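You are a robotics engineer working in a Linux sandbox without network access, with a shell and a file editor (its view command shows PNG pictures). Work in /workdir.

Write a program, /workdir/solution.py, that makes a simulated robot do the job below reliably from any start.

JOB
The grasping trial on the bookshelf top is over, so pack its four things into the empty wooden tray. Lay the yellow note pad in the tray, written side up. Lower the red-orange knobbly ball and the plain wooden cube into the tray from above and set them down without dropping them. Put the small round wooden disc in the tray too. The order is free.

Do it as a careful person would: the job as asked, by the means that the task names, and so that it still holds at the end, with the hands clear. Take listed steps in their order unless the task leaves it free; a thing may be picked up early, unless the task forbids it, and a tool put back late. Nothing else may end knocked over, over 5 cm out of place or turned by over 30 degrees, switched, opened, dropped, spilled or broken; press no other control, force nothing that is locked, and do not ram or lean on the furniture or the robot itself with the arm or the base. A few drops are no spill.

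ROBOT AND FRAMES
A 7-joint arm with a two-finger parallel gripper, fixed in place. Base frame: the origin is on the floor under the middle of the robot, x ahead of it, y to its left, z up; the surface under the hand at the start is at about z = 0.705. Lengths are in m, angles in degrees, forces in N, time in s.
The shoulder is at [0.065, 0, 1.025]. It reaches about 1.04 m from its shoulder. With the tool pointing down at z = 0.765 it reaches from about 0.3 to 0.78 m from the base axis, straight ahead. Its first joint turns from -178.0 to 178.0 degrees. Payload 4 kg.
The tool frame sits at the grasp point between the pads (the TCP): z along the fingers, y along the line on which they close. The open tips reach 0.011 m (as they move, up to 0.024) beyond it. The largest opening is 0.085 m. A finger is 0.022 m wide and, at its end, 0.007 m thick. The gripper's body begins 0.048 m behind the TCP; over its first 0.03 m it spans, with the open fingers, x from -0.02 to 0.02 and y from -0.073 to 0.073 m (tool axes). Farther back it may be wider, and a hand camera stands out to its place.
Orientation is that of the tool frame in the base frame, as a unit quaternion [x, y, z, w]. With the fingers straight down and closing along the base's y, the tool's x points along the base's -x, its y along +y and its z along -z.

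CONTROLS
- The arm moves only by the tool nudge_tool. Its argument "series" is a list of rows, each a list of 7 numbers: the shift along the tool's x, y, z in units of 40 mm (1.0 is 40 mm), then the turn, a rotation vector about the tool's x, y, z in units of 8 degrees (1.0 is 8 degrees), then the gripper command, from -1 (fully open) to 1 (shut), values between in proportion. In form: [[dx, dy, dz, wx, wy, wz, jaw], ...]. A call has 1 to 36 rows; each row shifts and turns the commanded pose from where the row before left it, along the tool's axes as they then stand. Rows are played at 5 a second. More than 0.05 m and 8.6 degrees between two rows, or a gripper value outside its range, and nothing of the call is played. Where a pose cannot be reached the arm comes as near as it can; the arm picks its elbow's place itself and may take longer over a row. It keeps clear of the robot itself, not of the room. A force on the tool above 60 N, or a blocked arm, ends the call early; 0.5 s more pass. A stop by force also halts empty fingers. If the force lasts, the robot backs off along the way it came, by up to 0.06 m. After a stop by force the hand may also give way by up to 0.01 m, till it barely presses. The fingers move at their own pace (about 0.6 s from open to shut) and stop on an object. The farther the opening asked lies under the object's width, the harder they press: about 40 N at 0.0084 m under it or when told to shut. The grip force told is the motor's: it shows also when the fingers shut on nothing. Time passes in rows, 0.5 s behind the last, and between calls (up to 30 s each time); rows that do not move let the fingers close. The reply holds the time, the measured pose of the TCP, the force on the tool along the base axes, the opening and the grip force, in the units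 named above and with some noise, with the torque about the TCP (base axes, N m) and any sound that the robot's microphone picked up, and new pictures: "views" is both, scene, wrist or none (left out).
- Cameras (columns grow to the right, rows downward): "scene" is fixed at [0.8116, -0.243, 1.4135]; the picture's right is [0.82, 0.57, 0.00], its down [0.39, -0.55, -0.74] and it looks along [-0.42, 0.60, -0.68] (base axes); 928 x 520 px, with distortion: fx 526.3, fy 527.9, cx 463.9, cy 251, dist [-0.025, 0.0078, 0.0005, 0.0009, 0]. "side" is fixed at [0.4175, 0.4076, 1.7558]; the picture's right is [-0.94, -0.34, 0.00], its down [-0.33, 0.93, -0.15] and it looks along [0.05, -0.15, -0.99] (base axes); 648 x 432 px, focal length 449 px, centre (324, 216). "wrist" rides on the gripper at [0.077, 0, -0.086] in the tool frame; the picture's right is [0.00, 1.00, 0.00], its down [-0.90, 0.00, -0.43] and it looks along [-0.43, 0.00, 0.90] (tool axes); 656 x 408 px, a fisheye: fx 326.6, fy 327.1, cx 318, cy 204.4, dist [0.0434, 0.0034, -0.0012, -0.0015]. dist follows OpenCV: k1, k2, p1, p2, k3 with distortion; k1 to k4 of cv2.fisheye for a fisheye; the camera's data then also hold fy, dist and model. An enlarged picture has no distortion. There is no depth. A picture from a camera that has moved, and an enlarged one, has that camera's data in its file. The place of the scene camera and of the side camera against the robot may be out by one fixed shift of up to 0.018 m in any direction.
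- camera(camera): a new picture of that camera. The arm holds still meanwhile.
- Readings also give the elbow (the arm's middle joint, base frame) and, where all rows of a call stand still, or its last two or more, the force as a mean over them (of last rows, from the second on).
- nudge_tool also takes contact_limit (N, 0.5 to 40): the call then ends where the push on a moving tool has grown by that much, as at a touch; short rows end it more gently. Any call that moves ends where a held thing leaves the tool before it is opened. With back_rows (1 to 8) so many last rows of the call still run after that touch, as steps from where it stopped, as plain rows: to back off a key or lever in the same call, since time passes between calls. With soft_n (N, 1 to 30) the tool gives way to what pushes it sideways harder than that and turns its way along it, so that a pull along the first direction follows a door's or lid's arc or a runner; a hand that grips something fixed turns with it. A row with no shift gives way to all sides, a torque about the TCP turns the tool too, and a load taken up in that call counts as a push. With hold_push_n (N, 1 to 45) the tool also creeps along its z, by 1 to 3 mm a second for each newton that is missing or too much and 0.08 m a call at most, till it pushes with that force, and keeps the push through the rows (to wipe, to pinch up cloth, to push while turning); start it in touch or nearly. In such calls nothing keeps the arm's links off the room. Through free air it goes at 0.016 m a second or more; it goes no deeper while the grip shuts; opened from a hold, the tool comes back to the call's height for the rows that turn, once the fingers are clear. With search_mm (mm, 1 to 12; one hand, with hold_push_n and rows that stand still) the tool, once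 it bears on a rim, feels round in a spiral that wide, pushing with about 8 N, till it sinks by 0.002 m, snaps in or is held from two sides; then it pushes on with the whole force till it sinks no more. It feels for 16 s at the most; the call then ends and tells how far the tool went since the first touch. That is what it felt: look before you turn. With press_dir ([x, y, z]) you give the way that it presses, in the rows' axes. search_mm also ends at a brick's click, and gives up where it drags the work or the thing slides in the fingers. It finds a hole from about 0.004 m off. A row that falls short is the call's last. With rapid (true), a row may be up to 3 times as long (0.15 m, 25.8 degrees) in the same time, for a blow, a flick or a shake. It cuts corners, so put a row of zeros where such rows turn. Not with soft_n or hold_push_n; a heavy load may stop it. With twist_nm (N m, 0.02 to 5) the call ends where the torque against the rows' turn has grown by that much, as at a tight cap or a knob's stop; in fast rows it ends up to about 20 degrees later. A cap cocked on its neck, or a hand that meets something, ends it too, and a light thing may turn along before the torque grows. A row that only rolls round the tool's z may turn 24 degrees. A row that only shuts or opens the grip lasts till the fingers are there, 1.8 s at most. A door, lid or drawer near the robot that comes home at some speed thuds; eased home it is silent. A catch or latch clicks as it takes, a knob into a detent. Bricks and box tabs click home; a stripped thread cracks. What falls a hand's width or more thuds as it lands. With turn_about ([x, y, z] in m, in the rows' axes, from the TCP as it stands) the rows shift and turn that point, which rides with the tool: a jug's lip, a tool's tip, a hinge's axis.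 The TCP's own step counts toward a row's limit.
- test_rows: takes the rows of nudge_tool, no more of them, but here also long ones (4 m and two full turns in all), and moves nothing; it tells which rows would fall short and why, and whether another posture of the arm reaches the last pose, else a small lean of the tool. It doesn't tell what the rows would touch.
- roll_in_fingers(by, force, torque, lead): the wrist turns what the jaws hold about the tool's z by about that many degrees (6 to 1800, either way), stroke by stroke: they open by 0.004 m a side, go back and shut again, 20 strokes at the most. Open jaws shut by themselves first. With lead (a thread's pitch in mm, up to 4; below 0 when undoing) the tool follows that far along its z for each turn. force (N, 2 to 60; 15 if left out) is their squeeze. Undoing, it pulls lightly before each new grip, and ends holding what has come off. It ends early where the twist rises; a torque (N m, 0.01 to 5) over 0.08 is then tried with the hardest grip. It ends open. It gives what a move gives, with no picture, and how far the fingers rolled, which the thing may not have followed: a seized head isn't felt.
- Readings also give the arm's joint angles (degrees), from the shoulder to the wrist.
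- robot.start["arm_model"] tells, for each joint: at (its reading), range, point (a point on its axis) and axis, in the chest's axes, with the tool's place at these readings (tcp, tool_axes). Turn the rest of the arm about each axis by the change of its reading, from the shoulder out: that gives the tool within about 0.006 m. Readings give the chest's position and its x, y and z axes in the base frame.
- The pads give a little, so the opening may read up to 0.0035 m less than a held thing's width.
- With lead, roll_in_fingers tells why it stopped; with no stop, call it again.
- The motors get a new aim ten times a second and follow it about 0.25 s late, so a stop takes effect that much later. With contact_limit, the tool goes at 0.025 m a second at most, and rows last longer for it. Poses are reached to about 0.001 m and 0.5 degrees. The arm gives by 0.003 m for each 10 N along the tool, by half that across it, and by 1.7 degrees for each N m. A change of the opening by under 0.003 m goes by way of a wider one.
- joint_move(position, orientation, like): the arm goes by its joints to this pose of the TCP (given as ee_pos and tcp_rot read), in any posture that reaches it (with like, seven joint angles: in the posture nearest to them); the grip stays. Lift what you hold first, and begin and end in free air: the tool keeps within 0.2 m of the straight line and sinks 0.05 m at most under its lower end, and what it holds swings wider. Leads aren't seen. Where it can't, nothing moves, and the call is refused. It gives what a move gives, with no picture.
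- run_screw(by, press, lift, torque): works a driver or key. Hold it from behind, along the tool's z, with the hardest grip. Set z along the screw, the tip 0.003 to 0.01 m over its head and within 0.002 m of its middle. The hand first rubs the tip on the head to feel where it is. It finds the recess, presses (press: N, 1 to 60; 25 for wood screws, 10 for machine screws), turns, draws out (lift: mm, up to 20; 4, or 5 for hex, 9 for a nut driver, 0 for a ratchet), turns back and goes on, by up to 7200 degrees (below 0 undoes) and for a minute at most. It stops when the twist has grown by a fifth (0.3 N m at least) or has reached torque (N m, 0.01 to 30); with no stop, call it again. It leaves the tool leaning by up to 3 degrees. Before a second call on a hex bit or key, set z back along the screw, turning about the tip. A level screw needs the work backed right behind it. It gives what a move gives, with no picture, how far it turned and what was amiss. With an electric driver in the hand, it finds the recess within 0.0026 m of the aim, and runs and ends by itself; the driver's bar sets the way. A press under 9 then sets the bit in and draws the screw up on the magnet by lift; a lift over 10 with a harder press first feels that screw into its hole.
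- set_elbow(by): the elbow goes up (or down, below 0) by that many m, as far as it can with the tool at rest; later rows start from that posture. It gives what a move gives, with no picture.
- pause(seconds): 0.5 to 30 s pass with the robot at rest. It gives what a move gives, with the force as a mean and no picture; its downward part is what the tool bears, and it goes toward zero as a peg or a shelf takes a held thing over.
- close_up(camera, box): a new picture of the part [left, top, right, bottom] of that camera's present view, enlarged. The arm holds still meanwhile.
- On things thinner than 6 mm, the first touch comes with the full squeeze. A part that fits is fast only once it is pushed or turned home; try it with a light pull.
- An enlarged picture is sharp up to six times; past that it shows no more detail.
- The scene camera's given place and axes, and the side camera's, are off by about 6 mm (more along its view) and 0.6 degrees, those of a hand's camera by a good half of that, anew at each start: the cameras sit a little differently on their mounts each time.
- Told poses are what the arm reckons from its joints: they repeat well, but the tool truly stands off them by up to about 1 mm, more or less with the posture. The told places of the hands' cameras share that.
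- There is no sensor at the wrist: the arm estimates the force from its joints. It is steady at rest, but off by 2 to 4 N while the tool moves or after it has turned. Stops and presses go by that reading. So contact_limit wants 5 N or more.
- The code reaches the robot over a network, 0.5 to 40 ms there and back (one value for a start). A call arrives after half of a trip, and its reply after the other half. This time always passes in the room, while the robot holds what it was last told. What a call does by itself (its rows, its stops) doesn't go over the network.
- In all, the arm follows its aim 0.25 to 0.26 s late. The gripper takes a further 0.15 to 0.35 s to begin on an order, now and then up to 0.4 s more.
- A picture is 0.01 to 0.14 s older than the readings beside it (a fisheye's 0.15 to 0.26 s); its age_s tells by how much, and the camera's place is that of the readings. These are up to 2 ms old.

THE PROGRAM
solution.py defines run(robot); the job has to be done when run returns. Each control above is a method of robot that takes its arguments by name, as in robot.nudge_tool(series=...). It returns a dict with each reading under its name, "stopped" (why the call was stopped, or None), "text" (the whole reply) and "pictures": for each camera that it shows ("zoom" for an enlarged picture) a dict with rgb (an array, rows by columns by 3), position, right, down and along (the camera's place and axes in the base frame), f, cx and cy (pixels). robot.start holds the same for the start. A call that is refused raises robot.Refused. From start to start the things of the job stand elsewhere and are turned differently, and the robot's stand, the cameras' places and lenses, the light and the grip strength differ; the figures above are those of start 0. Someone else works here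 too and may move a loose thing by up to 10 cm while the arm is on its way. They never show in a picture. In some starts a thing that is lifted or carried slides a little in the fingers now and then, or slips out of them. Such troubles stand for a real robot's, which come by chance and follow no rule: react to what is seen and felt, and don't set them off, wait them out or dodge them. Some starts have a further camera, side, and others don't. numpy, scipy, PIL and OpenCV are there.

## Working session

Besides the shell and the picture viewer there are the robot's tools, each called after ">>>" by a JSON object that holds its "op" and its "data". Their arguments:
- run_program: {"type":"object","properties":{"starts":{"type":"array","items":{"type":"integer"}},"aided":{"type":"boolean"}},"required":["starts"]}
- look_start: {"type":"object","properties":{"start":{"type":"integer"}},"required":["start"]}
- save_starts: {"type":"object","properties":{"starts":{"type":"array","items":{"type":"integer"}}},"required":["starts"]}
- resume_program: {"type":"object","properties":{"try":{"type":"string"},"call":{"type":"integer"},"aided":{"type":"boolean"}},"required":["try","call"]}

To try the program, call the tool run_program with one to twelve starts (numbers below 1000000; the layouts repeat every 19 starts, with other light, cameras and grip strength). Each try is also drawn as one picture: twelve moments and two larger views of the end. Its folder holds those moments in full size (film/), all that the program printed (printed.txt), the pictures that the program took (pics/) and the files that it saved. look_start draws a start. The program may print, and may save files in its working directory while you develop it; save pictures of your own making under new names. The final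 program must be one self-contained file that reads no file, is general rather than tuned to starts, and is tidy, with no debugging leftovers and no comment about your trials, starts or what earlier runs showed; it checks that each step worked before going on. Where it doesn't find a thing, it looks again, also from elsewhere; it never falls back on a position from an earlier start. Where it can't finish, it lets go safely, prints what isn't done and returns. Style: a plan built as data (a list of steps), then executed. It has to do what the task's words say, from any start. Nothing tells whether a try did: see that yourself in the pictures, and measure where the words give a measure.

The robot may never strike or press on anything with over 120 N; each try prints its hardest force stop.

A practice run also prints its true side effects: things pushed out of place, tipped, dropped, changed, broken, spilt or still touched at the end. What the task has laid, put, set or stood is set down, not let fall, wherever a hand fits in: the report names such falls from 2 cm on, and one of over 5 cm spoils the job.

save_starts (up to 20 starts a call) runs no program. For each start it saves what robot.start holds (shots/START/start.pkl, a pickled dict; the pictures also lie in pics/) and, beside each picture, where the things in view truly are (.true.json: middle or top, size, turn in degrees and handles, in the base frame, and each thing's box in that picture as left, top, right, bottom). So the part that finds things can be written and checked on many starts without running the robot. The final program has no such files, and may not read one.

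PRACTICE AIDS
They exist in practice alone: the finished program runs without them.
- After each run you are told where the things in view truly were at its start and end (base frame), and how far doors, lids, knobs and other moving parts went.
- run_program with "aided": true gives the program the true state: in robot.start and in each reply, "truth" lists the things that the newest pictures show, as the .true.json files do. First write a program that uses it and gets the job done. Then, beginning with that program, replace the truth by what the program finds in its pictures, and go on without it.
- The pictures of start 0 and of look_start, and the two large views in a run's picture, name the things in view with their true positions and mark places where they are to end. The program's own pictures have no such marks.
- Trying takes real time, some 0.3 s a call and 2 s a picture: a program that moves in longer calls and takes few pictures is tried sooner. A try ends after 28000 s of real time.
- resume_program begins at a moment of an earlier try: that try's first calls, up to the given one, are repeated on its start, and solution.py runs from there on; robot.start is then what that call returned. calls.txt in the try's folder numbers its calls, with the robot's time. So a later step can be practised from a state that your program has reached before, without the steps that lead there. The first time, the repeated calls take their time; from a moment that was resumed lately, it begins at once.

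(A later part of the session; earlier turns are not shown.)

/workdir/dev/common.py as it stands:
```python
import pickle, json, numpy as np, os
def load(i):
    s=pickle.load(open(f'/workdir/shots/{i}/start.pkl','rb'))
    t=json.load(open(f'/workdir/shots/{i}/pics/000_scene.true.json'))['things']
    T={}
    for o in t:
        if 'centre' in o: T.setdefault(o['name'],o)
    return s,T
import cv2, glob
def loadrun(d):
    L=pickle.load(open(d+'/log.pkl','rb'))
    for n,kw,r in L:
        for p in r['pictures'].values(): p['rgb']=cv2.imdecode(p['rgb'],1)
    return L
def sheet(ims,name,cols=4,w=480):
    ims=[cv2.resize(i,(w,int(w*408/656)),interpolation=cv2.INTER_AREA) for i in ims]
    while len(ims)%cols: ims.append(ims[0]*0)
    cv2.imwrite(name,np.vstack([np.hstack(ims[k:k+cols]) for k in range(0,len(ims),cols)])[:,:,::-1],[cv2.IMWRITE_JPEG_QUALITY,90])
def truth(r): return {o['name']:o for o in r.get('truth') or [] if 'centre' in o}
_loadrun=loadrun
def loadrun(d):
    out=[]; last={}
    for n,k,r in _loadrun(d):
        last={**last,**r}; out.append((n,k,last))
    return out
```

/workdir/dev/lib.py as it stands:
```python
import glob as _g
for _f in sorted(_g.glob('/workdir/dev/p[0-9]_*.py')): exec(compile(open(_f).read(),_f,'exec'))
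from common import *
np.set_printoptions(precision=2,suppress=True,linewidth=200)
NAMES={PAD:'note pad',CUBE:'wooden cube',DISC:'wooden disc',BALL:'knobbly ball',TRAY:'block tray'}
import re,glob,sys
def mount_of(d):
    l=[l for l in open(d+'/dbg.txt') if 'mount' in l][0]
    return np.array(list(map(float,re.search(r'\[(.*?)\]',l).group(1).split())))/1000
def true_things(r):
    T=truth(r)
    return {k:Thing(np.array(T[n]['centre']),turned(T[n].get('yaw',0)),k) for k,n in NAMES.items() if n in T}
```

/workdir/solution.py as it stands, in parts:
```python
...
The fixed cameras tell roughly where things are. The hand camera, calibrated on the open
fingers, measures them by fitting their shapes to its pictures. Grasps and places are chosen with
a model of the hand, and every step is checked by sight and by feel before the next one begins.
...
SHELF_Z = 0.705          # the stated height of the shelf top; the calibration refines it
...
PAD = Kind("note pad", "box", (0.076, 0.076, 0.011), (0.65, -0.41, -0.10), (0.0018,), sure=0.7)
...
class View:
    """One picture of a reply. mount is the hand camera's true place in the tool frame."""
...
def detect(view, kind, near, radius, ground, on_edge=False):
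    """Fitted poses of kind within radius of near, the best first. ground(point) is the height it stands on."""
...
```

View /workdir/dev/v1.jpg

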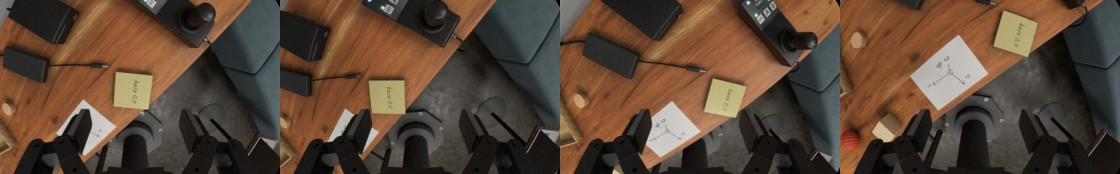

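>>> {"op": "run_program", "data": {"starts": [51234,88001,123457,246802,333331,404041,515152,620003,707075,812346,900017,987654]}}

```text
start 51234: the program ran to its end; ended at 185 s after 113 calls; force stops 0; side effects: none; picture: runs/022_start51234/film.png
truly, at the start (base frame, m): note pad middle [0.558, 0.009, 0.71], turned -125.0 degrees; block tray top [0.35, 0.593, 0.71], turned 126.0 degrees; knobbly ball middle [0.207, 0.46, 0.736]; wooden cube middle [0.228, 0.351, 0.73], turned -36.0 degrees; wooden disc middle [0.399, 0.25, 0.716], turned 134.0 degrees; block tray middle [0.35, 0.593, 0.722], turned 126.0 degrees; square peg middle [0.099, 0.679, 0.742], turned -55.0 degrees; square peg middle [0.021, 0.714, 0.742], turned -25.0 degrees
truly, at the end (base frame, m): note pad middle [0.348, 0.529, 0.716], turned -54.0 degrees; block tray top [0.35, 0.593, 0.71], turned 126.0 degrees; knobbly ball middle [0.348, 0.662, 0.742]; wooden cube middle [0.416, 0.569, 0.736], turned -54.0 degrees; wooden disc middle [0.281, 0.614, 0.722], turned 170.0 degrees; block tray middle [0.35, 0.593, 0.722], turned 126.0 degrees; book middle [0.246, 0.426, 0.633], turned -44.0 degrees; square peg middle [0.099, 0.679, 0.742], turned -55.0 degrees; book middle [0.248, 0.428, 0.6], turned -45.0 degrees; book middle [0.241, 0.424, 0.573], turned -45.0 degrees; book middle [0.244, 0.425, 0.556], turned -44.0 degrees; square peg middle [0.021, 0.714, 0.742], turned -25.0 degrees; book middle [0.237, 0.42, 0.533], turned -45.0 degrees; book middle [0.235, 0.417, 0.505], turned -44.0 degrees; power adapter middle [0.625, 0.296, 0.716], turned -19.0 degrees; marker cap middle [0.601, 0.567, 1.217], turned 45.0 degrees
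truly, parts that move: joystick turns from -20 (shut) to 20 (open) degrees: -0 at the start, -0 to -0 on the way, -0 at the end; controller power button slides from 0 (shut) to 2 (open) mm: -0 at the start, -0 to -0 on the way, -0 at the end; controller auto button slides from 0 (shut) to 2 (open) mm: -0 at the start, -0 to -0 on the way, -0 at the end; controller zero button slides from 0 (shut) to 2 (open) mm: -0 at the start, -0 to -0 on the way, -0 at the end; supply power button slides from 0 (shut) to 2 (open) mm: -0 at the start, -0 to -0 on the way, -0 at the end
All four things are in the tray.

start 88001: the program ran to its end; ended at 186 s after 111 calls; force stops 0; side effects: none; picture: runs/022_start88001/film.png
truly, at the start (base frame, m): note pad middle [0.629, 0.012, 0.71], turned 65.0 degrees; block tray top [0.433, 0.538, 0.71], turned -53.0 degrees; knobbly ball middle [0.277, 0.46, 0.736]; wooden cube middle [0.414, 0.22, 0.73], turned 102.0 degrees; wooden disc middle [0.363, 0.383, 0.716], turned -22.0 degrees; block tray middle [0.433, 0.538, 0.722], turned -53.0 degrees; axis sketch middle [0.516, 0.159, 0.705], its own corners [[0.43, 0.172, 0.705], [0.531, 0.073, 0.705], [0.602, 0.147, 0.705], [0.501, 0.245, 0.705]], 100% lying open; marker cap middle [0.672, 0.567, 1.217], turned 45.0 degrees; board marker middle [0.714, 0.525, 1.217], turned 45.0 degrees; board marker middle [0.668, 0.604, 1.217], turned -135.0 degrees; power adapter middle [0.696, 0.296, 0.716], turned -19.0 degrees; marker cap middle [0.705, 0.568, 1.217], turned -135.0 degrees
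truly, at the end (base frame, m): note pad middle [0.431, 0.473, 0.716], turned 127.0 degrees; block tray top [0.433, 0.538, 0.71], turned -53.0 degrees; knobbly ball middle [0.429, 0.607, 0.742]; wooden cube middle [0.503, 0.52, 0.736], turned 37.0 degrees; wooden disc middle [0.363, 0.557, 0.722], turned -15.0 degrees; block tray middle [0.433, 0.538, 0.722], turned -53.0 degrees; square peg middle [0.058, 0.567, 0.742], turned -55.0 degrees; power adapter middle [0.696, 0.296, 0.716], turned -19.0 degrees; axis sketch middle [0.516, 0.159, 0.705], its own corners [[0.43, 0.172, 0.705], [0.531, 0.073, 0.705], [0.602, 0.147, 0.705], [0.501, 0.245, 0.705]], 100% lying open; marker cap middle [0.672, 0.567, 1.217], turned 45.0 degrees; board marker middle [0.668, 0.604, 1.217], turned -135.0 degrees; marker cap middle [0.705, 0.568, 1.217], turned -135.0 degrees
truly, parts that move: joystick turns from -20 (shut) to 20 (open) degrees: -0 at the start, -0 to -0 on the way, -0 at the end; controller power button slides from 0 (shut) to 2 (open) mm: -0 at the start, -0 to -0 on the way, -0 at the end; controller auto button slides from 0 (shut) to 2 (open) mm: -0 at the start, -0 to -0 on the way, -0 at the end; controller zero button slides from 0 (shut) to 2 (open) mm: -0 at the start, -0 to -0 on the way, -0 at the end; supply power button slides from 0 (shut) to 2 (open) mm: -0 at the start, -0 to -0 on the way, -0 at the end
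All four things are in the tray.

start 123457: the program ran to its end; ended at 189 s after 109 calls; force stops 0; side effects: none; picture: runs/022_start123457/film.png
truly, at the start (base frame, m): note pad middle [0.619, -0.033, 0.71], turned -159.0 degrees; block tray top [0.373, 0.587, 0.71], turned 45.0 degrees; knobbly ball middle [0.242, 0.425, 0.736]; wooden cube middle [0.174, 0.448, 0.73], turned -104.0 degrees; wooden disc middle [0.425, 0.325, 0.716], turned 171.0 degrees; block tray middle [0.373, 0.587, 0.722], turned 45.0 degrees; axis sketch middle [0.481, 0.124, 0.705], its own corners [[0.394, 0.137, 0.705], [0.496, 0.038, 0.705], [0.567, 0.111, 0.705], [0.466, 0.21, 0.705]], 100% lying open; adapter lead middle [0.647, 0.137, 0.71]; power adapter middle [0.661, 0.261, 0.716], turned -19.0 degrees; barrel plug middle [0.643, 0.066, 0.71], turned -94.0 degrees; board marker middle [0.678, 0.49, 1.217], turned 45.0 degrees; marker cap middle [0.637, 0.532, 1.217], turned 45.0 degrees
truly, at the end (base frame, m): note pad middle [0.364, 0.517, 0.716], turned -45.0 degrees; block tray top [0.373, 0.587, 0.71], turned 45.0 degrees; knobbly ball middle [0.375, 0.649, 0.742]; wooden cube middle [0.435, 0.607, 0.736], turned 135.0 degrees; wooden disc middle [0.299, 0.581, 0.722], turned -130.0 degrees; block tray middle [0.373, 0.587, 0.722], turned 45.0 degrees; square peg middle [0.027, 0.536, 0.742], turned -55.0 degrees; board marker middle [0.502, 0.683, 1.217], turned 45.0 degrees; marker cap middle [0.46, 0.725, 1.217], turned 45.0 degrees; square peg middle [-0.051, 0.571, 0.742], turned -25.0 degrees; board marker middle [0.633, 0.569, 1.217], turned -135.0 degrees; marker cap middle [0.637, 0.532, 1.217], turned 45.0 degrees
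truly, parts that move: joystick turns from -20 (shut) to 20 (open) degrees: -0 at the start, -0 to -0 on the way, -0 at the end; controller power button slides from 0 (shut) to 2 (open) mm: -0 at the start, -0 to -0 on the way, -0 at the end; controller auto button slides from 0 (shut) to 2 (open) mm: -0 at the start, -0 to -0 on the way, -0 at the end; controller zero button slides from 0 (shut) to 2 (open) mm: -0 at the start, -0 to -0 on the way, -0 at the end; supply power button slides from 0 (shut) to 2 (open) mm: -0 at the start, -0 to -0 on the way, -0 at the end
All four things are in the tray.

start 246802: the program ran to its end; ended at 243 s after 140 calls; force stops 0; side effects: none; picture: runs/022_start246802/film.png
truly, at the start (base frame, m): note pad middle [0.652, 0.079, 0.71], turned -162.0 degrees; block tray top [0.473, 0.591, 0.71], turned -141.0 degrees; knobbly ball middle [0.313, 0.495, 0.736]; wooden cube middle [0.383, 0.395, 0.73], turned 170.0 degrees; wooden disc middle [0.59, 0.328, 0.716], turned 121.0 degrees; block tray middle [0.473, 0.591, 0.722], turned -141.0 degrees; book middle [0.352, 0.462, 0.633], turned -44.0 degrees; square peg middle [0.186, 0.696, 0.742], turned -55.0 degrees
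truly, at the end (base frame, m): note pad middle [0.458, 0.521, 0.716], turned -51.0 degrees; block tray top [0.473, 0.591, 0.71], turned -141.0 degrees; knobbly ball middle [0.481, 0.66, 0.742]; wooden cube middle [0.538, 0.604, 0.736], turned 129.0 degrees; wooden disc middle [0.4, 0.591, 0.722], turned -170.0 degrees; block tray middle [0.473, 0.591, 0.722], turned -141.0 degrees; book middle [0.352, 0.462, 0.633], turned -44.0 degrees; book middle [0.354, 0.464, 0.6], turned -45.0 degrees; book middle [0.347, 0.459, 0.573], turned -45.0 degrees; square peg middle [0.186, 0.696, 0.742], turned -55.0 degrees; book middle [0.35, 0.46, 0.556], turned -44.0 degrees; book middle [0.343, 0.456, 0.533], turned -45.0 degrees; book middle [0.341, 0.452, 0.505], turned -44.0 degrees; axis sketch middle [0.551, 0.195, 0.705], its own corners [[0.465, 0.207, 0.705], [0.566, 0.109, 0.705], [0.638, 0.182, 0.705], [0.536, 0.281, 0.705]], 100% lying open; power adapter middle [0.731, 0.331, 0.716], turned -19.0 degrees; book middle [0.55, 0.263, 0.608], turned -40.0 degrees
truly, parts that move: joystick turns from -20 (shut) to 20 (open) degrees: -0 at the start, -0 to -0 on the way, -0 at the end; controller power button slides from 0 (shut) to 2 (open) mm: -0 at the start, -0 to -0 on the way, -0 at the end; controller auto button slides from 0 (shut) to 2 (open) mm: -0 at the start, -0 to -0 on the way, -0 at the end; supply power button slides from 0 (shut) to 2 (open) mm: -0 at the start, -0 to -0 on the way, -0 at the end; controller zero button slides from 0 (shut) to 2 (open) mm: -0 at the start, -0 to -0 on the way, -0 at the end
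Trouble with the note pad: it has moved.
All four things are in the tray.

start 333331: the program ran to its end; ended at 220 s after 124 calls; force stops 0; side effects: none; picture: runs/022_start333331/film.png
truly, at the start (base frame, m): note pad middle [0.619, -0.033, 0.71], turned -159.0 degrees; block tray top [0.373, 0.587, 0.71], turned 45.0 degrees; knobbly ball middle [0.242, 0.425, 0.736]; wooden cube middle [0.174, 0.448, 0.73], turned -104.0 degrees; wooden disc middle [0.425, 0.325, 0.716], turned 171.0 degrees; block tray middle [0.373, 0.587, 0.722], turned 45.0 degrees; axis sketch middle [0.481, 0.124, 0.705], its own corners [[0.394, 0.137, 0.705], [0.496, 0.038, 0.705], [0.567, 0.111, 0.705], [0.466, 0.21, 0.705]], 100% lying open; book middle [0.282, 0.391, 0.633], turned -44.0 degrees; power adapter middle [0.661, 0.261, 0.716], turned -19.0 degrees; book middle [0.479, 0.192, 0.608], turned -40.0 degrees; book middle [0.284, 0.393, 0.6], turned -45.0 degrees; book middle [0.483, 0.193, 0.588], turned -40.0 degrees; adapter lead middle [0.647, 0.137, 0.71]; book middle [0.276, 0.388, 0.573], turned -45.0 degrees; book middle [0.468, 0.187, 0.568], turned -50.0 degrees; book middle [0.279, 0.39, 0.556], turned -44.0 degrees
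truly, at the end (base frame, m): note pad middle [0.364, 0.524, 0.716], turned -45.0 degrees; block tray top [0.373, 0.587, 0.71], turned 45.0 degrees; knobbly ball middle [0.377, 0.646, 0.742]; wooden cube middle [0.436, 0.606, 0.736], turned -45.0 degrees; wooden disc middle [0.3, 0.579, 0.722], turned -129.0 degrees; block tray middle [0.373, 0.587, 0.722], turned 45.0 degrees; book middle [0.282, 0.391, 0.633], turned -44.0 degrees; book middle [0.284, 0.393, 0.6], turned -45.0 degrees; square peg middle [0.027, 0.536, 0.742], turned -55.0 degrees; book middle [0.276, 0.388, 0.573], turned -45.0 degrees; book middle [0.279, 0.39, 0.556], turned -44.0 degrees; book middle [0.273, 0.385, 0.533], turned -45.0 degrees; square peg middle [-0.051, 0.571, 0.742], turned -25.0 degrees; book middle [0.271, 0.381, 0.505], turned -44.0 degrees; marker cap middle [0.637, 0.532, 1.217], turned 45.0 degrees; book middle [0.273, 0.383, 0.484], turned -45.0 degrees
truly, parts that move: joystick turns from -20 (shut) to 20 (open) degrees: -0 at the start, -0 to -0 on the way, -0 at the end; controller power button slides from 0 (shut) to 2 (open) mm: -0 at the start, -0 to -0 on the way, -0 at the end; controller auto button slides from 0 (shut) to 2 (open) mm: -0 at the start, -0 to -0 on the way, -0 at the end; controller zero button slides from 0 (shut) to 2 (open) mm: -0 at the start, -0 to -0 on the way, -0 at the end; supply power button slides from 0 (shut) to 2 (open) mm: -0 at the start, -0 to -0 on the way, -0 at the end
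Trouble with the note pad: it has moved.
All four things are in the tray.

start 404041: the program ran to its end; ended at 213 s after 128 calls; force stops 0; side effects: none; picture: runs/022_start404041/film.png
truly, at the start (base frame, m): note pad middle [0.588, 0.047, 0.71], turned -64.0 degrees; block tray top [0.444, 0.626, 0.71], turned 145.0 degrees; knobbly ball middle [0.242, 0.495, 0.736]; wooden cube middle [0.302, 0.35, 0.73], turned -35.0 degrees; wooden disc middle [0.331, 0.448, 0.716], turned 10.0 degrees; block tray middle [0.444, 0.626, 0.722], turned 145.0 degrees; square peg middle [0.04, 0.695, 0.742], turned -55.0 degrees
truly, at the end (base frame, m): note pad middle [0.464, 0.566, 0.716], turned -35.0 degrees; block tray top [0.444, 0.627, 0.71], turned 145.0 degrees; knobbly ball middle [0.42, 0.693, 0.742]; wooden cube middle [0.518, 0.631, 0.736], turned -36.0 degrees; wooden disc middle [0.374, 0.625, 0.722], turned 19.0 degrees; block tray middle [0.444, 0.627, 0.722], turned 145.0 degrees; power adapter middle [0.661, 0.331, 0.716], turned -19.0 degrees; board marker middle [0.502, 0.754, 1.217], turned 45.0 degrees; marker cap middle [0.637, 0.602, 1.217], turned 45.0 degrees; board marker middle [0.633, 0.64, 1.217], turned -135.0 degrees; marker cap middle [0.461, 0.795, 1.217], turned 45.0 degrees; square peg middle [0.04, 0.695, 0.742], turned -55.0 degrees; axis sketch middle [0.481, 0.194, 0.705], its own corners [[0.394, 0.207, 0.705], [0.496, 0.108, 0.705], [0.567, 0.182, 0.705], [0.466, 0.28, 0.705]], 100% lying open; power adapter cord middle [0.691, 0.548, 0.584]; marker cap middle [0.669, 0.603, 1.217], turned -135.0 degrees; board marker middle [0.678, 0.56, 1.217], turned 45.0 degrees
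truly, parts that move: joystick turns from -20 (shut) to 20 (open) degrees: -0 at the start, -0 to -0 on the way, -0 at the end; controller power button slides from 0 (shut) to 2 (open) mm: -0 at the start, -0 to -0 on the way, -0 at the end; controller auto button slides from 0 (shut) to 2 (open) mm: -0 at the start, -0 to -0 on the way, -0 at the end; controller zero button slides from 0 (shut) to 2 (open) mm: -0 at the start, -0 to -0 on the way, -0 at the end; supply power button slides from 0 (shut) to 2 (open) mm: -0 at the start, -0 to -0 on the way, -0 at the end
Trouble with the note pad: it has moved.
All four things are in the tray.

start 515152: the program ran to its end; ended at 183 s after 113 calls; force stops 0; side effects: none; picture: runs/022_start515152/film.png
truly, at the start (base frame, m): note pad middle [0.549, 0.098, 0.71], turned -43.0 degrees; block tray top [0.426, 0.6, 0.71], turned 145.0 degrees; knobbly ball middle [0.242, 0.495, 0.736]; wooden cube middle [0.174, 0.464, 0.73], turned -100.0 degrees; wooden disc middle [0.387, 0.309, 0.716], turned 16.0 degrees; block tray middle [0.426, 0.6, 0.722], turned 145.0 degrees; joystick middle [0.73, -0.039, 0.793], turned to -0.0 degrees (shut -20.0, open 20.0); barrel plug middle [0.643, 0.136, 0.71], turned -94.0 degrees; controller power button middle [0.757, 0.032, 0.751], slid to -0.0 (shut 0.0, open 0.002); axis sketch middle [0.481, 0.194, 0.705], its own corners [[0.394, 0.207, 0.705], [0.496, 0.108, 0.705], [0.567, 0.182, 0.705], [0.466, 0.28, 0.705]], 100% lying open; adapter lead middle [0.647, 0.207, 0.71]; controller auto button middle [0.773, 0.021, 0.751], slid to -0.0 (shut 0.0, open 0.002); joystick controller middle [0.753, -0.007, 0.734], turned -36.0 degrees;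 controller zero button middle [0.789, 0.009, 0.751], slid to -0.0 (shut 0.0, open 0.002); supply power button middle [0.745, 0.18, 0.726], slid to -0.0 (shut 0.0, open 0.002); power supply box middle [0.765, 0.257, 0.731], turned -33.0 degrees
truly, at the end (base frame, m): note pad middle [0.447, 0.539, 0.716], turned -35.0 degrees; block tray top [0.426, 0.6, 0.71], turned 145.0 degrees; knobbly ball middle [0.404, 0.664, 0.742]; wooden cube middle [0.501, 0.604, 0.736], turned -35.0 degrees; wooden disc middle [0.356, 0.597, 0.722], turned 40.0 degrees; block tray middle [0.426, 0.6, 0.722], turned 145.0 degrees; book middle [0.276, 0.459, 0.573], turned -45.0 degrees; book middle [0.279, 0.46, 0.556], turned -45.0 degrees; book middle [0.273, 0.455, 0.533], turned -46.0 degrees; power adapter middle [0.661, 0.331, 0.716], turned -19.0 degrees; axis sketch middle [0.481, 0.194, 0.705], its own corners [[0.394, 0.207, 0.705], [0.496, 0.108, 0.705], [0.567, 0.182, 0.705], [0.466, 0.28, 0.705]], 100% lying open; square peg middle [0.04, 0.695, 0.742], turned -55.0 degrees; book middle [0.271, 0.452, 0.505], turned -44.0 degrees; board marker middle [0.502, 0.754, 1.217], turned 45.0 degrees; board marker middle [0.633, 0.64, 1.217], turned -135.0 degrees; power adapter cord middle [0.691, 0.548, 0.584]
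truly, parts that move: joystick turns from -20 (shut) to 20 (open) degrees: -0 at the start, -0 to -0 on the way, -0 at the end; controller power button slides from 0 (shut) to 2 (open) mm: -0 at the start, -0 to -0 on the way, -0 at the end; controller auto button slides from 0 (shut) to 2 (open) mm: -0 at the start, -0 to -0 on the way, -0 at the end; controller zero button slides from 0 (shut) to 2 (open) mm: -0 at the start, -0 to -0 on the way, -0 at the end; supply power button slides from 0 (shut) to 2 (open) mm: -0 at the start, -0 to -0 on the way, -0 at the end
All four things are in the tray.

start 620003: the program ran to its end; ended at 186 s after 109 calls; force stops 0; side effects: none; picture: runs/022_start620003/film.png
truly, at the start (base frame, m): note pad middle [0.619, -0.033, 0.71], turned -159.0 degrees; block tray top [0.373, 0.587, 0.71], turned 45.0 degrees; knobbly ball middle [0.242, 0.425, 0.736]; wooden cube middle [0.174, 0.448, 0.73], turned -104.0 degrees; wooden disc middle [0.425, 0.325, 0.716], turned 171.0 degrees; block tray middle [0.373, 0.587, 0.722], turned 45.0 degrees; square peg middle [0.027, 0.536, 0.742], turned -55.0 degrees; square peg middle [-0.051, 0.571, 0.742], turned -25.0 degrees; peg board middle [-0.186, 0.677, 0.722], turned -45.0 degrees; square peg middle [-0.224, 0.716, 0.75], turned -45.0 degrees
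truly, at the end (base frame, m): note pad middle [0.365, 0.525, 0.716], turned -45.0 degrees; block tray top [0.373, 0.587, 0.71], turned 45.0 degrees; knobbly ball middle [0.377, 0.646, 0.742]; wooden cube middle [0.434, 0.603, 0.736], turned 135.0 degrees; wooden disc middle [0.301, 0.58, 0.722], turned -129.0 degrees; block tray middle [0.373, 0.587, 0.722], turned 45.0 degrees; square peg middle [0.027, 0.536, 0.742], turned -55.0 degrees; board marker middle [0.502, 0.683, 1.217], turned 45.0 degrees; marker cap middle [0.46, 0.725, 1.217], turned 45.0 degrees; square peg middle [-0.051, 0.571, 0.742], turned -25.0 degrees; board marker middle [0.633, 0.569, 1.217], turned -135.0 degrees; marker cap middle [0.637, 0.532, 1.217], turned 45.0 degrees
truly, parts that move: joystick turns from -20 (shut) to 20 (open) degrees: -0 at the start, -0 to -0 on the way, -0 at the end; controller power button slides from 0 (shut) to 2 (open) mm: -0 at the start, -0 to -0 on the way, -0 at the end; controller auto button slides from 0 (shut) to 2 (open) mm: -0 at the start, -0 to -0 on the way, -0 at the end; controller zero button slides from 0 (shut) to 2 (open) mm: -0 at the start, -0 to -0 on the way, -0 at the end; supply power button slides from 0 (shut) to 2 (open) mm: -0 at the start, -0 to -0 on the way, -0 at the end
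All four things are in the tray.

start 707075: the program ran to its end; ended at 194 s after 119 calls; force stops 0; side effects: none; picture: runs/022_start707075/film.png
truly, at the start (base frame, m): note pad middle [0.623, 0.026, 0.71], turned -52.0 degrees; block tray top [0.489, 0.588, 0.71], turned 136.0 degrees; knobbly ball middle [0.277, 0.46, 0.736]; wooden cube middle [0.561, 0.336, 0.73], turned -70.0 degrees; wooden disc middle [0.262, 0.349, 0.716], turned 91.0 degrees; block tray middle [0.489, 0.588, 0.722], turned 136.0 degrees; square peg middle [0.1, 0.593, 0.742], turned -25.0 degrees; square peg middle [0.177, 0.558, 0.742], turned -55.0 degrees; peg board middle [-0.035, 0.699, 0.722], turned -45.0 degrees; square peg middle [-0.074, 0.738, 0.75], turned -45.0 degrees
truly, at the end (base frame, m): note pad middle [0.497, 0.524, 0.716], turned -44.0 degrees; block tray top [0.489, 0.588, 0.71], turned 136.0 degrees; knobbly ball middle [0.473, 0.657, 0.742]; wooden cube middle [0.56, 0.582, 0.736], turned -43.0 degrees; wooden disc middle [0.416, 0.594, 0.722], turned 92.0 degrees; block tray middle [0.489, 0.588, 0.722], turned 136.0 degrees; square peg middle [0.177, 0.558, 0.742], turned -55.0 degrees; square peg middle [0.1, 0.593, 0.742], turned -25.0 degrees; power adapter middle [0.696, 0.296, 0.716], turned -19.0 degrees; board marker middle [0.538, 0.718, 1.217], turned 45.0 degrees; marker cap middle [0.672, 0.567, 1.217], turned 45.0 degrees; board marker middle [0.669, 0.604, 1.217], turned -135.0 degrees; axis sketch middle [0.516, 0.159, 0.705], its own corners [[0.43, 0.172, 0.705], [0.531, 0.073, 0.705], [0.602, 0.146, 0.705], [0.501, 0.245, 0.705]], 100% lying open; marker cap middle [0.496, 0.76, 1.217], turned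 45.0 degrees; power adapter cord middle [0.727, 0.513, 0.584]; power adapter plug middle [0.721, 0.605, 0.56], turned -45.0 degrees
truly, parts that move: joystick turns from -20 (shut) to 20 (open) degrees: -0 at the start, -0 to -0 on the way, -0 at the end; controller power button slides from 0 (shut) to 2 (open) mm: -0 at the start, -0 to -0 on the way, -0 at the end; controller auto button slides from 0 (shut) to 2 (open) mm: -0 at the start, -0 to -0 on the way, -0 at the end; controller zero button slides from 0 (shut) to 2 (open) mm: -0 at the start, -0 to -0 on the way, -0 at the end; supply power button slides from 0 (shut) to 2 (open) mm: -0 at the start, -0 to -0 on the way, -0 at the end
All four things are in the tray.

start 812346: the program ran to its end; ended at 182 s after 109 calls; force stops 0; side effects: none; picture: runs/022_start812346/film.png
truly, at the start (base frame, m): note pad middle [0.556, 0.011, 0.71], turned 84.0 degrees; block tray top [0.403, 0.562, 0.71], turned -157.0 degrees; knobbly ball middle [0.242, 0.425, 0.736]; wooden cube middle [0.431, 0.252, 0.73], turned -168.0 degrees; wooden disc middle [0.539, 0.362, 0.716], turned -125.0 degrees; block tray middle [0.403, 0.562, 0.722], turned -157.0 degrees; square peg middle [0.124, 0.541, 0.742], turned -55.0 degrees; square peg middle [0.046, 0.576, 0.742], turned -25.0 degrees; board marker middle [0.502, 0.683, 1.217], turned 45.0 degrees; book middle [0.276, 0.388, 0.573], turned -45.0 degrees; marker cap middle [0.46, 0.725, 1.217], turned 45.0 degrees; marker cap middle [0.637, 0.532, 1.217], turned 45.0 degrees; board marker middle [0.633, 0.569, 1.217], turned -135.0 degrees; book middle [0.273, 0.385, 0.533], turned -45.0 degrees; axis sketch middle [0.481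, 0.124, 0.705], its own corners [[0.394, 0.137, 0.705], [0.496, 0.038, 0.705], [0.567, 0.111, 0.705], [0.466, 0.21, 0.705]], 100% lying open; marker cap middle [0.669, 0.533, 1.217], turned -135.0 degrees
truly, at the end (base frame, m): note pad middle [0.371, 0.505, 0.716], turned -157.0 degrees; block tray top [0.403, 0.562, 0.71], turned -157.0 degrees; knobbly ball middle [0.44, 0.619, 0.742]; wooden cube middle [0.474, 0.541, 0.736], turned -67.0 degrees; wooden disc middle [0.334, 0.582, 0.722], turned -87.0 degrees; block tray middle [0.403, 0.562, 0.722], turned -157.0 degrees; square peg middle [0.124, 0.541, 0.742], turned -55.0 degrees; book middle [0.276, 0.388, 0.573], turned -45.0 degrees; square peg middle [0.046, 0.576, 0.742], turned -25.0 degrees; board marker middle [0.502, 0.683, 1.217], turned 45.0 degrees; marker cap middle [0.46, 0.725, 1.217], turned 45.0 degrees; book middle [0.273, 0.385, 0.533], turned -45.0 degrees; board marker middle [0.633, 0.569, 1.217], turned -135.0 degrees; marker cap middle [0.637, 0.532, 1.217], turned 45.0 degrees; power adapter middle [0.661, 0.261, 0.716], turned -19.0 degrees; book middle [0.271, 0.381, 0.505], turned -44.0 degrees
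truly, parts that move: joystick turns from -20 (shut) to 20 (open) degrees: -0 at the start, -0 to -0 on the way, -0 at the end; controller power button slides from 0 (shut) to 2 (open) mm: -0 at the start, -0 to -0 on the way, -0 at the end; controller auto button slides from 0 (shut) to 2 (open) mm: -0 at the start, -0 to -0 on the way, -0 at the end; supply power button slides from 0 (shut) to 2 (open) mm: -0 at the start, -0 to -0 on the way, -0 at the end; controller zero button slides from 0 (shut) to 2 (open) mm: -0 at the start, -0 to -0 on the way, -0 at the end
All four things are in the tray.

start 900017: the program ran to its end; ended at 186 s after 111 calls; force stops 0; side effects: none; picture: runs/022_start900017/film.png
truly, at the start (base frame, m): note pad middle [0.588, 0.047, 0.71], turned -64.0 degrees; block tray top [0.444, 0.627, 0.71], turned 145.0 degrees; knobbly ball middle [0.242, 0.495, 0.736]; wooden cube middle [0.302, 0.35, 0.73], turned -35.0 degrees; wooden disc middle [0.331, 0.448, 0.716], turned 10.0 degrees; block tray middle [0.444, 0.627, 0.722], turned 145.0 degrees; axis sketch middle [0.481, 0.195, 0.705], its own corners [[0.394, 0.207, 0.705], [0.496, 0.109, 0.705], [0.567, 0.182, 0.705], [0.466, 0.281, 0.705]], 100% lying open; adapter lead middle [0.647, 0.208, 0.71]; barrel plug middle [0.643, 0.137, 0.71], turned -94.0 degrees; power adapter middle [0.661, 0.331, 0.716], turned -19.0 degrees; book middle [0.468, 0.258, 0.568], turned -50.0 degrees; supply power button middle [0.745, 0.18, 0.726], slid to -0.0 (shut 0.0, open 0.002); power supply box middle [0.765, 0.257, 0.731], turned -33.0 degrees; book middle [0.448, 0.263, 0.548], turned -45.0 degrees; book middle [0.452, 0.264, 0.532], turned -46.0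 degrees; joystick middle [0.73, -0.039, 0.793], turned to -0.0 degrees (shut -20.0, open 20.0)
truly, at the end (base frame, m): note pad middle [0.462, 0.566, 0.716], turned -35.0 degrees; block tray top [0.444, 0.627, 0.71], turned 145.0 degrees; knobbly ball middle [0.418, 0.692, 0.742]; wooden cube middle [0.516, 0.633, 0.736], turned -36.0 degrees; wooden disc middle [0.37, 0.625, 0.722], turned 20.0 degrees; block tray middle [0.444, 0.627, 0.722], turned 145.0 degrees; power adapter middle [0.661, 0.331, 0.716], turned -19.0 degrees; board marker middle [0.502, 0.754, 1.217], turned 45.0 degrees; square peg middle [0.04, 0.695, 0.742], turned -55.0 degrees; marker cap middle [0.637, 0.602, 1.217], turned 45.0 degrees; board marker middle [0.633, 0.64, 1.217], turned -135.0 degrees; axis sketch middle [0.481, 0.195, 0.705], its own corners [[0.394, 0.207, 0.705], [0.496, 0.109, 0.705], [0.567, 0.182, 0.705], [0.466, 0.281, 0.705]], 100% lying open; power adapter cord middle [0.691, 0.549, 0.584]; marker cap middle [0.669, 0.604, 1.217], turned -135.0 degrees; power adapter plug middle [0.685, 0.641, 0.56], turned -45.0 degrees; board marker middle [0.678, 0.561, 1.217], turned 45.0 degrees
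truly, parts that move: supply power button slides from 0 (shut) to 2 (open) mm: -0 at the start, -0 to -0 on the way, -0 at the end; joystick turns from -20 (shut) to 20 (open) degrees: -0 at the start, -0 to -0 on the way, -0 at the end; controller power button slides from 0 (shut) to 2 (open) mm: -0 at the start, -0 to -0 on the way, -0 at the end; controller auto button slides from 0 (shut) to 2 (open) mm: -0 at the start, -0 to -0 on the way, -0 at the end; controller zero button slides from 0 (shut) to 2 (open) mm: -0 at the start, -0 to -0 on the way, -0 at the end
All four things are in the tray.

start 987654: the program ran to its end; ended at 192 s after 113 calls; force stops 0; side effects: none; picture: runs/022_start987654/film.png
truly, at the start (base frame, m): note pad middle [0.611, 0.023, 0.71], turned 42.0 degrees; block tray top [0.464, 0.602, 0.71], turned 119.0 degrees; knobbly ball middle [0.277, 0.46, 0.736]; wooden cube middle [0.306, 0.329, 0.73], turned 109.0 degrees; wooden disc middle [0.527, 0.345, 0.716], turned -54.0 degrees; block tray middle [0.464, 0.602, 0.722], turned 119.0 degrees; axis sketch middle [0.516, 0.159, 0.705], its own corners [[0.43, 0.172, 0.705], [0.531, 0.073, 0.705], [0.602, 0.147, 0.705], [0.501, 0.245, 0.705]], 100% lying open; book middle [0.319, 0.428, 0.6], turned -45.0 degrees; square peg middle [0.139, 0.596, 0.742], turned -55.0 degrees
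truly, at the end (base frame, m): note pad middle [0.455, 0.538, 0.716], turned 29.0 degrees; block tray top [0.464, 0.602, 0.71], turned 119.0 degrees; knobbly ball middle [0.472, 0.67, 0.742]; wooden cube middle [0.527, 0.57, 0.736], turned 119.0 degrees; wooden disc middle [0.403, 0.632, 0.722], turned -40.0 degrees; block tray middle [0.464, 0.602, 0.722], turned 119.0 degrees; book middle [0.319, 0.428, 0.6], turned -45.0 degrees; square peg middle [0.139, 0.596, 0.742], turned -55.0 degrees; book middle [0.312, 0.424, 0.573], turned -45.0 degrees; book middle [0.315, 0.425, 0.556], turned -44.0 degrees; book middle [0.308, 0.42, 0.533], turned -45.0 degrees; board marker middle [0.537, 0.719, 1.217], turned 45.0 degrees; square peg middle [0.061, 0.631, 0.742], turned -25.0 degrees; power adapter middle [0.696, 0.296, 0.716], turned -19.0 degrees; marker cap middle [0.496, 0.76, 1.217], turned 45.0 degrees; book middle [0.306, 0.417, 0.505], turned -44.0 degrees
truly, parts that move: joystick turns from -20 (shut) to 20 (open) degrees: -0 at the start, -0 to -0 on the way, -0 at the end; controller power button slides from 0 (shut) to 2 (open) mm: -0 at the start, -0 to -0 on the way, -0 at the end; controller auto button slides from 0 (shut) to 2 (open) mm: -0 at the start, -0 to -0 on the way, -0 at the end; controller zero button slides from 0 (shut) to 2 (open) mm: -0 at the start, -0 to -0 on the way, -0 at the end; supply power button slides from 0 (shut) to 2 (open) mm: -0 at the start, -0 to -0 on the way, -0 at the end
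All four things are in the tray.
```

```bash
cd /workdir/dev; python3 - <<'E'
from lib import *
for d,p in (('021_start4016',(0.588,-0.004)),('022_start246802',(0.652,0.079)),('022_start333331',(0.619,-0.033)),('022_start404041',(0.588,0.047))):
    out=[]
    for f in sorted(glob.glob(f'../runs/{d}/pics/*wrist.png'))[4:22]:
        pic=json.load(open(f[:-4]+'.json')); pic['rgb']=cv2.imread(f)[:,:,::-1]
        v=View({'pictures':{'x':pic},'ee_pos':[0,0,0],'tcp_rot':[0,1,0,0]},'x')
        c=detect(v,PAD,np.array([*p,0.71]),0.13,lambda _:SHELF_Z)[:1]
        if c and c[0].score>0.85: out.append((int(f[-13:-10]),int(1000*np.linalg.norm(c[0].centre[:2]-p))))
    print(d,out)
ims=[]
for d in sorted(glob.glob('../runs/022_*')):
    im=cv2.imread(sorted(glob.glob(d+'/pics/*wrist.png'))[-1])[:,:,::-1].copy()[0:300,90:572].copy(); cv2.putText(im,d.split('start')[1],(5,28),0,1,(255,255,0),2); ims.append(im)
sheet(ims,'v1.jpg',cols=4,w=300)
E
cmp ../solution.py ../runs/022_start987654/solution.py && echo same
```

```text
021_start4016 [(9, 2), (11, 3), (14, 4), (16, 2), (19, 0), (21, 2), (24, 3), (26, 2), (29, 0), (38, 28), (40, 29), (43, 28), (45, 29), (48, 29)]
022_start246802 [(9, 3), (11, 3), (16, 2), (19, 2), (21, 3), (24, 3), (26, 2), (29, 2), (31, 32), (38, 30), (40, 31), (45, 31), (48, 30), (50, 31), (53, 31)]
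022_start333331 [(9, 6), (11, 5), (14, 6), (19, 6), (21, 32), (28, 34), (30, 35), (33, 34), (38, 31)]
022_start404041 [(9, 2), (11, 9), (14, 1), (16, 5), (28, 56), (30, 55), (33, 56), (35, 55), (38, 53)]
same
```

View /workdir/dev/v1.jpg

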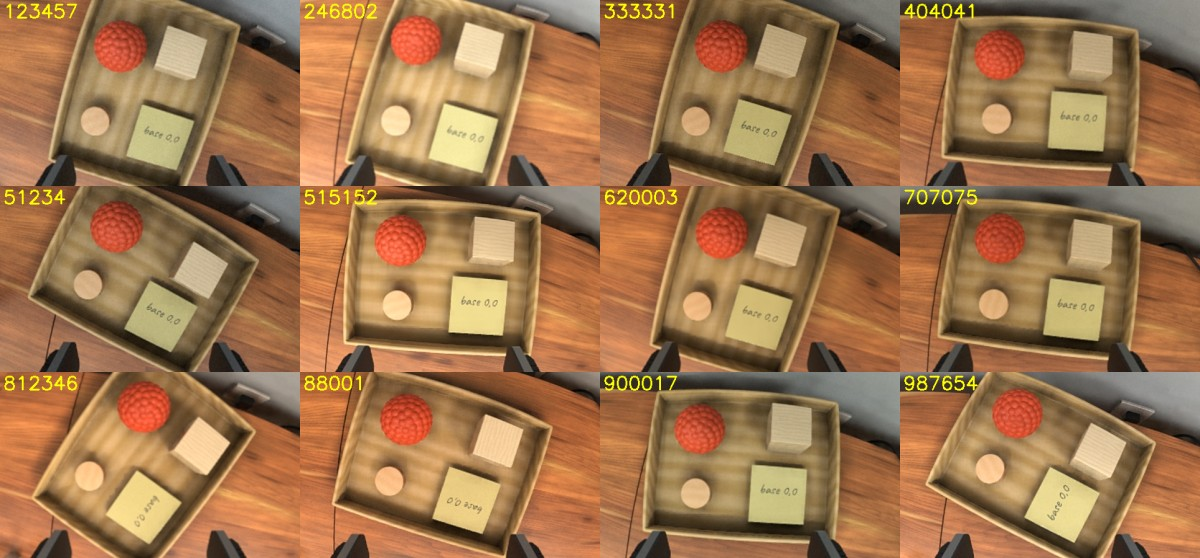

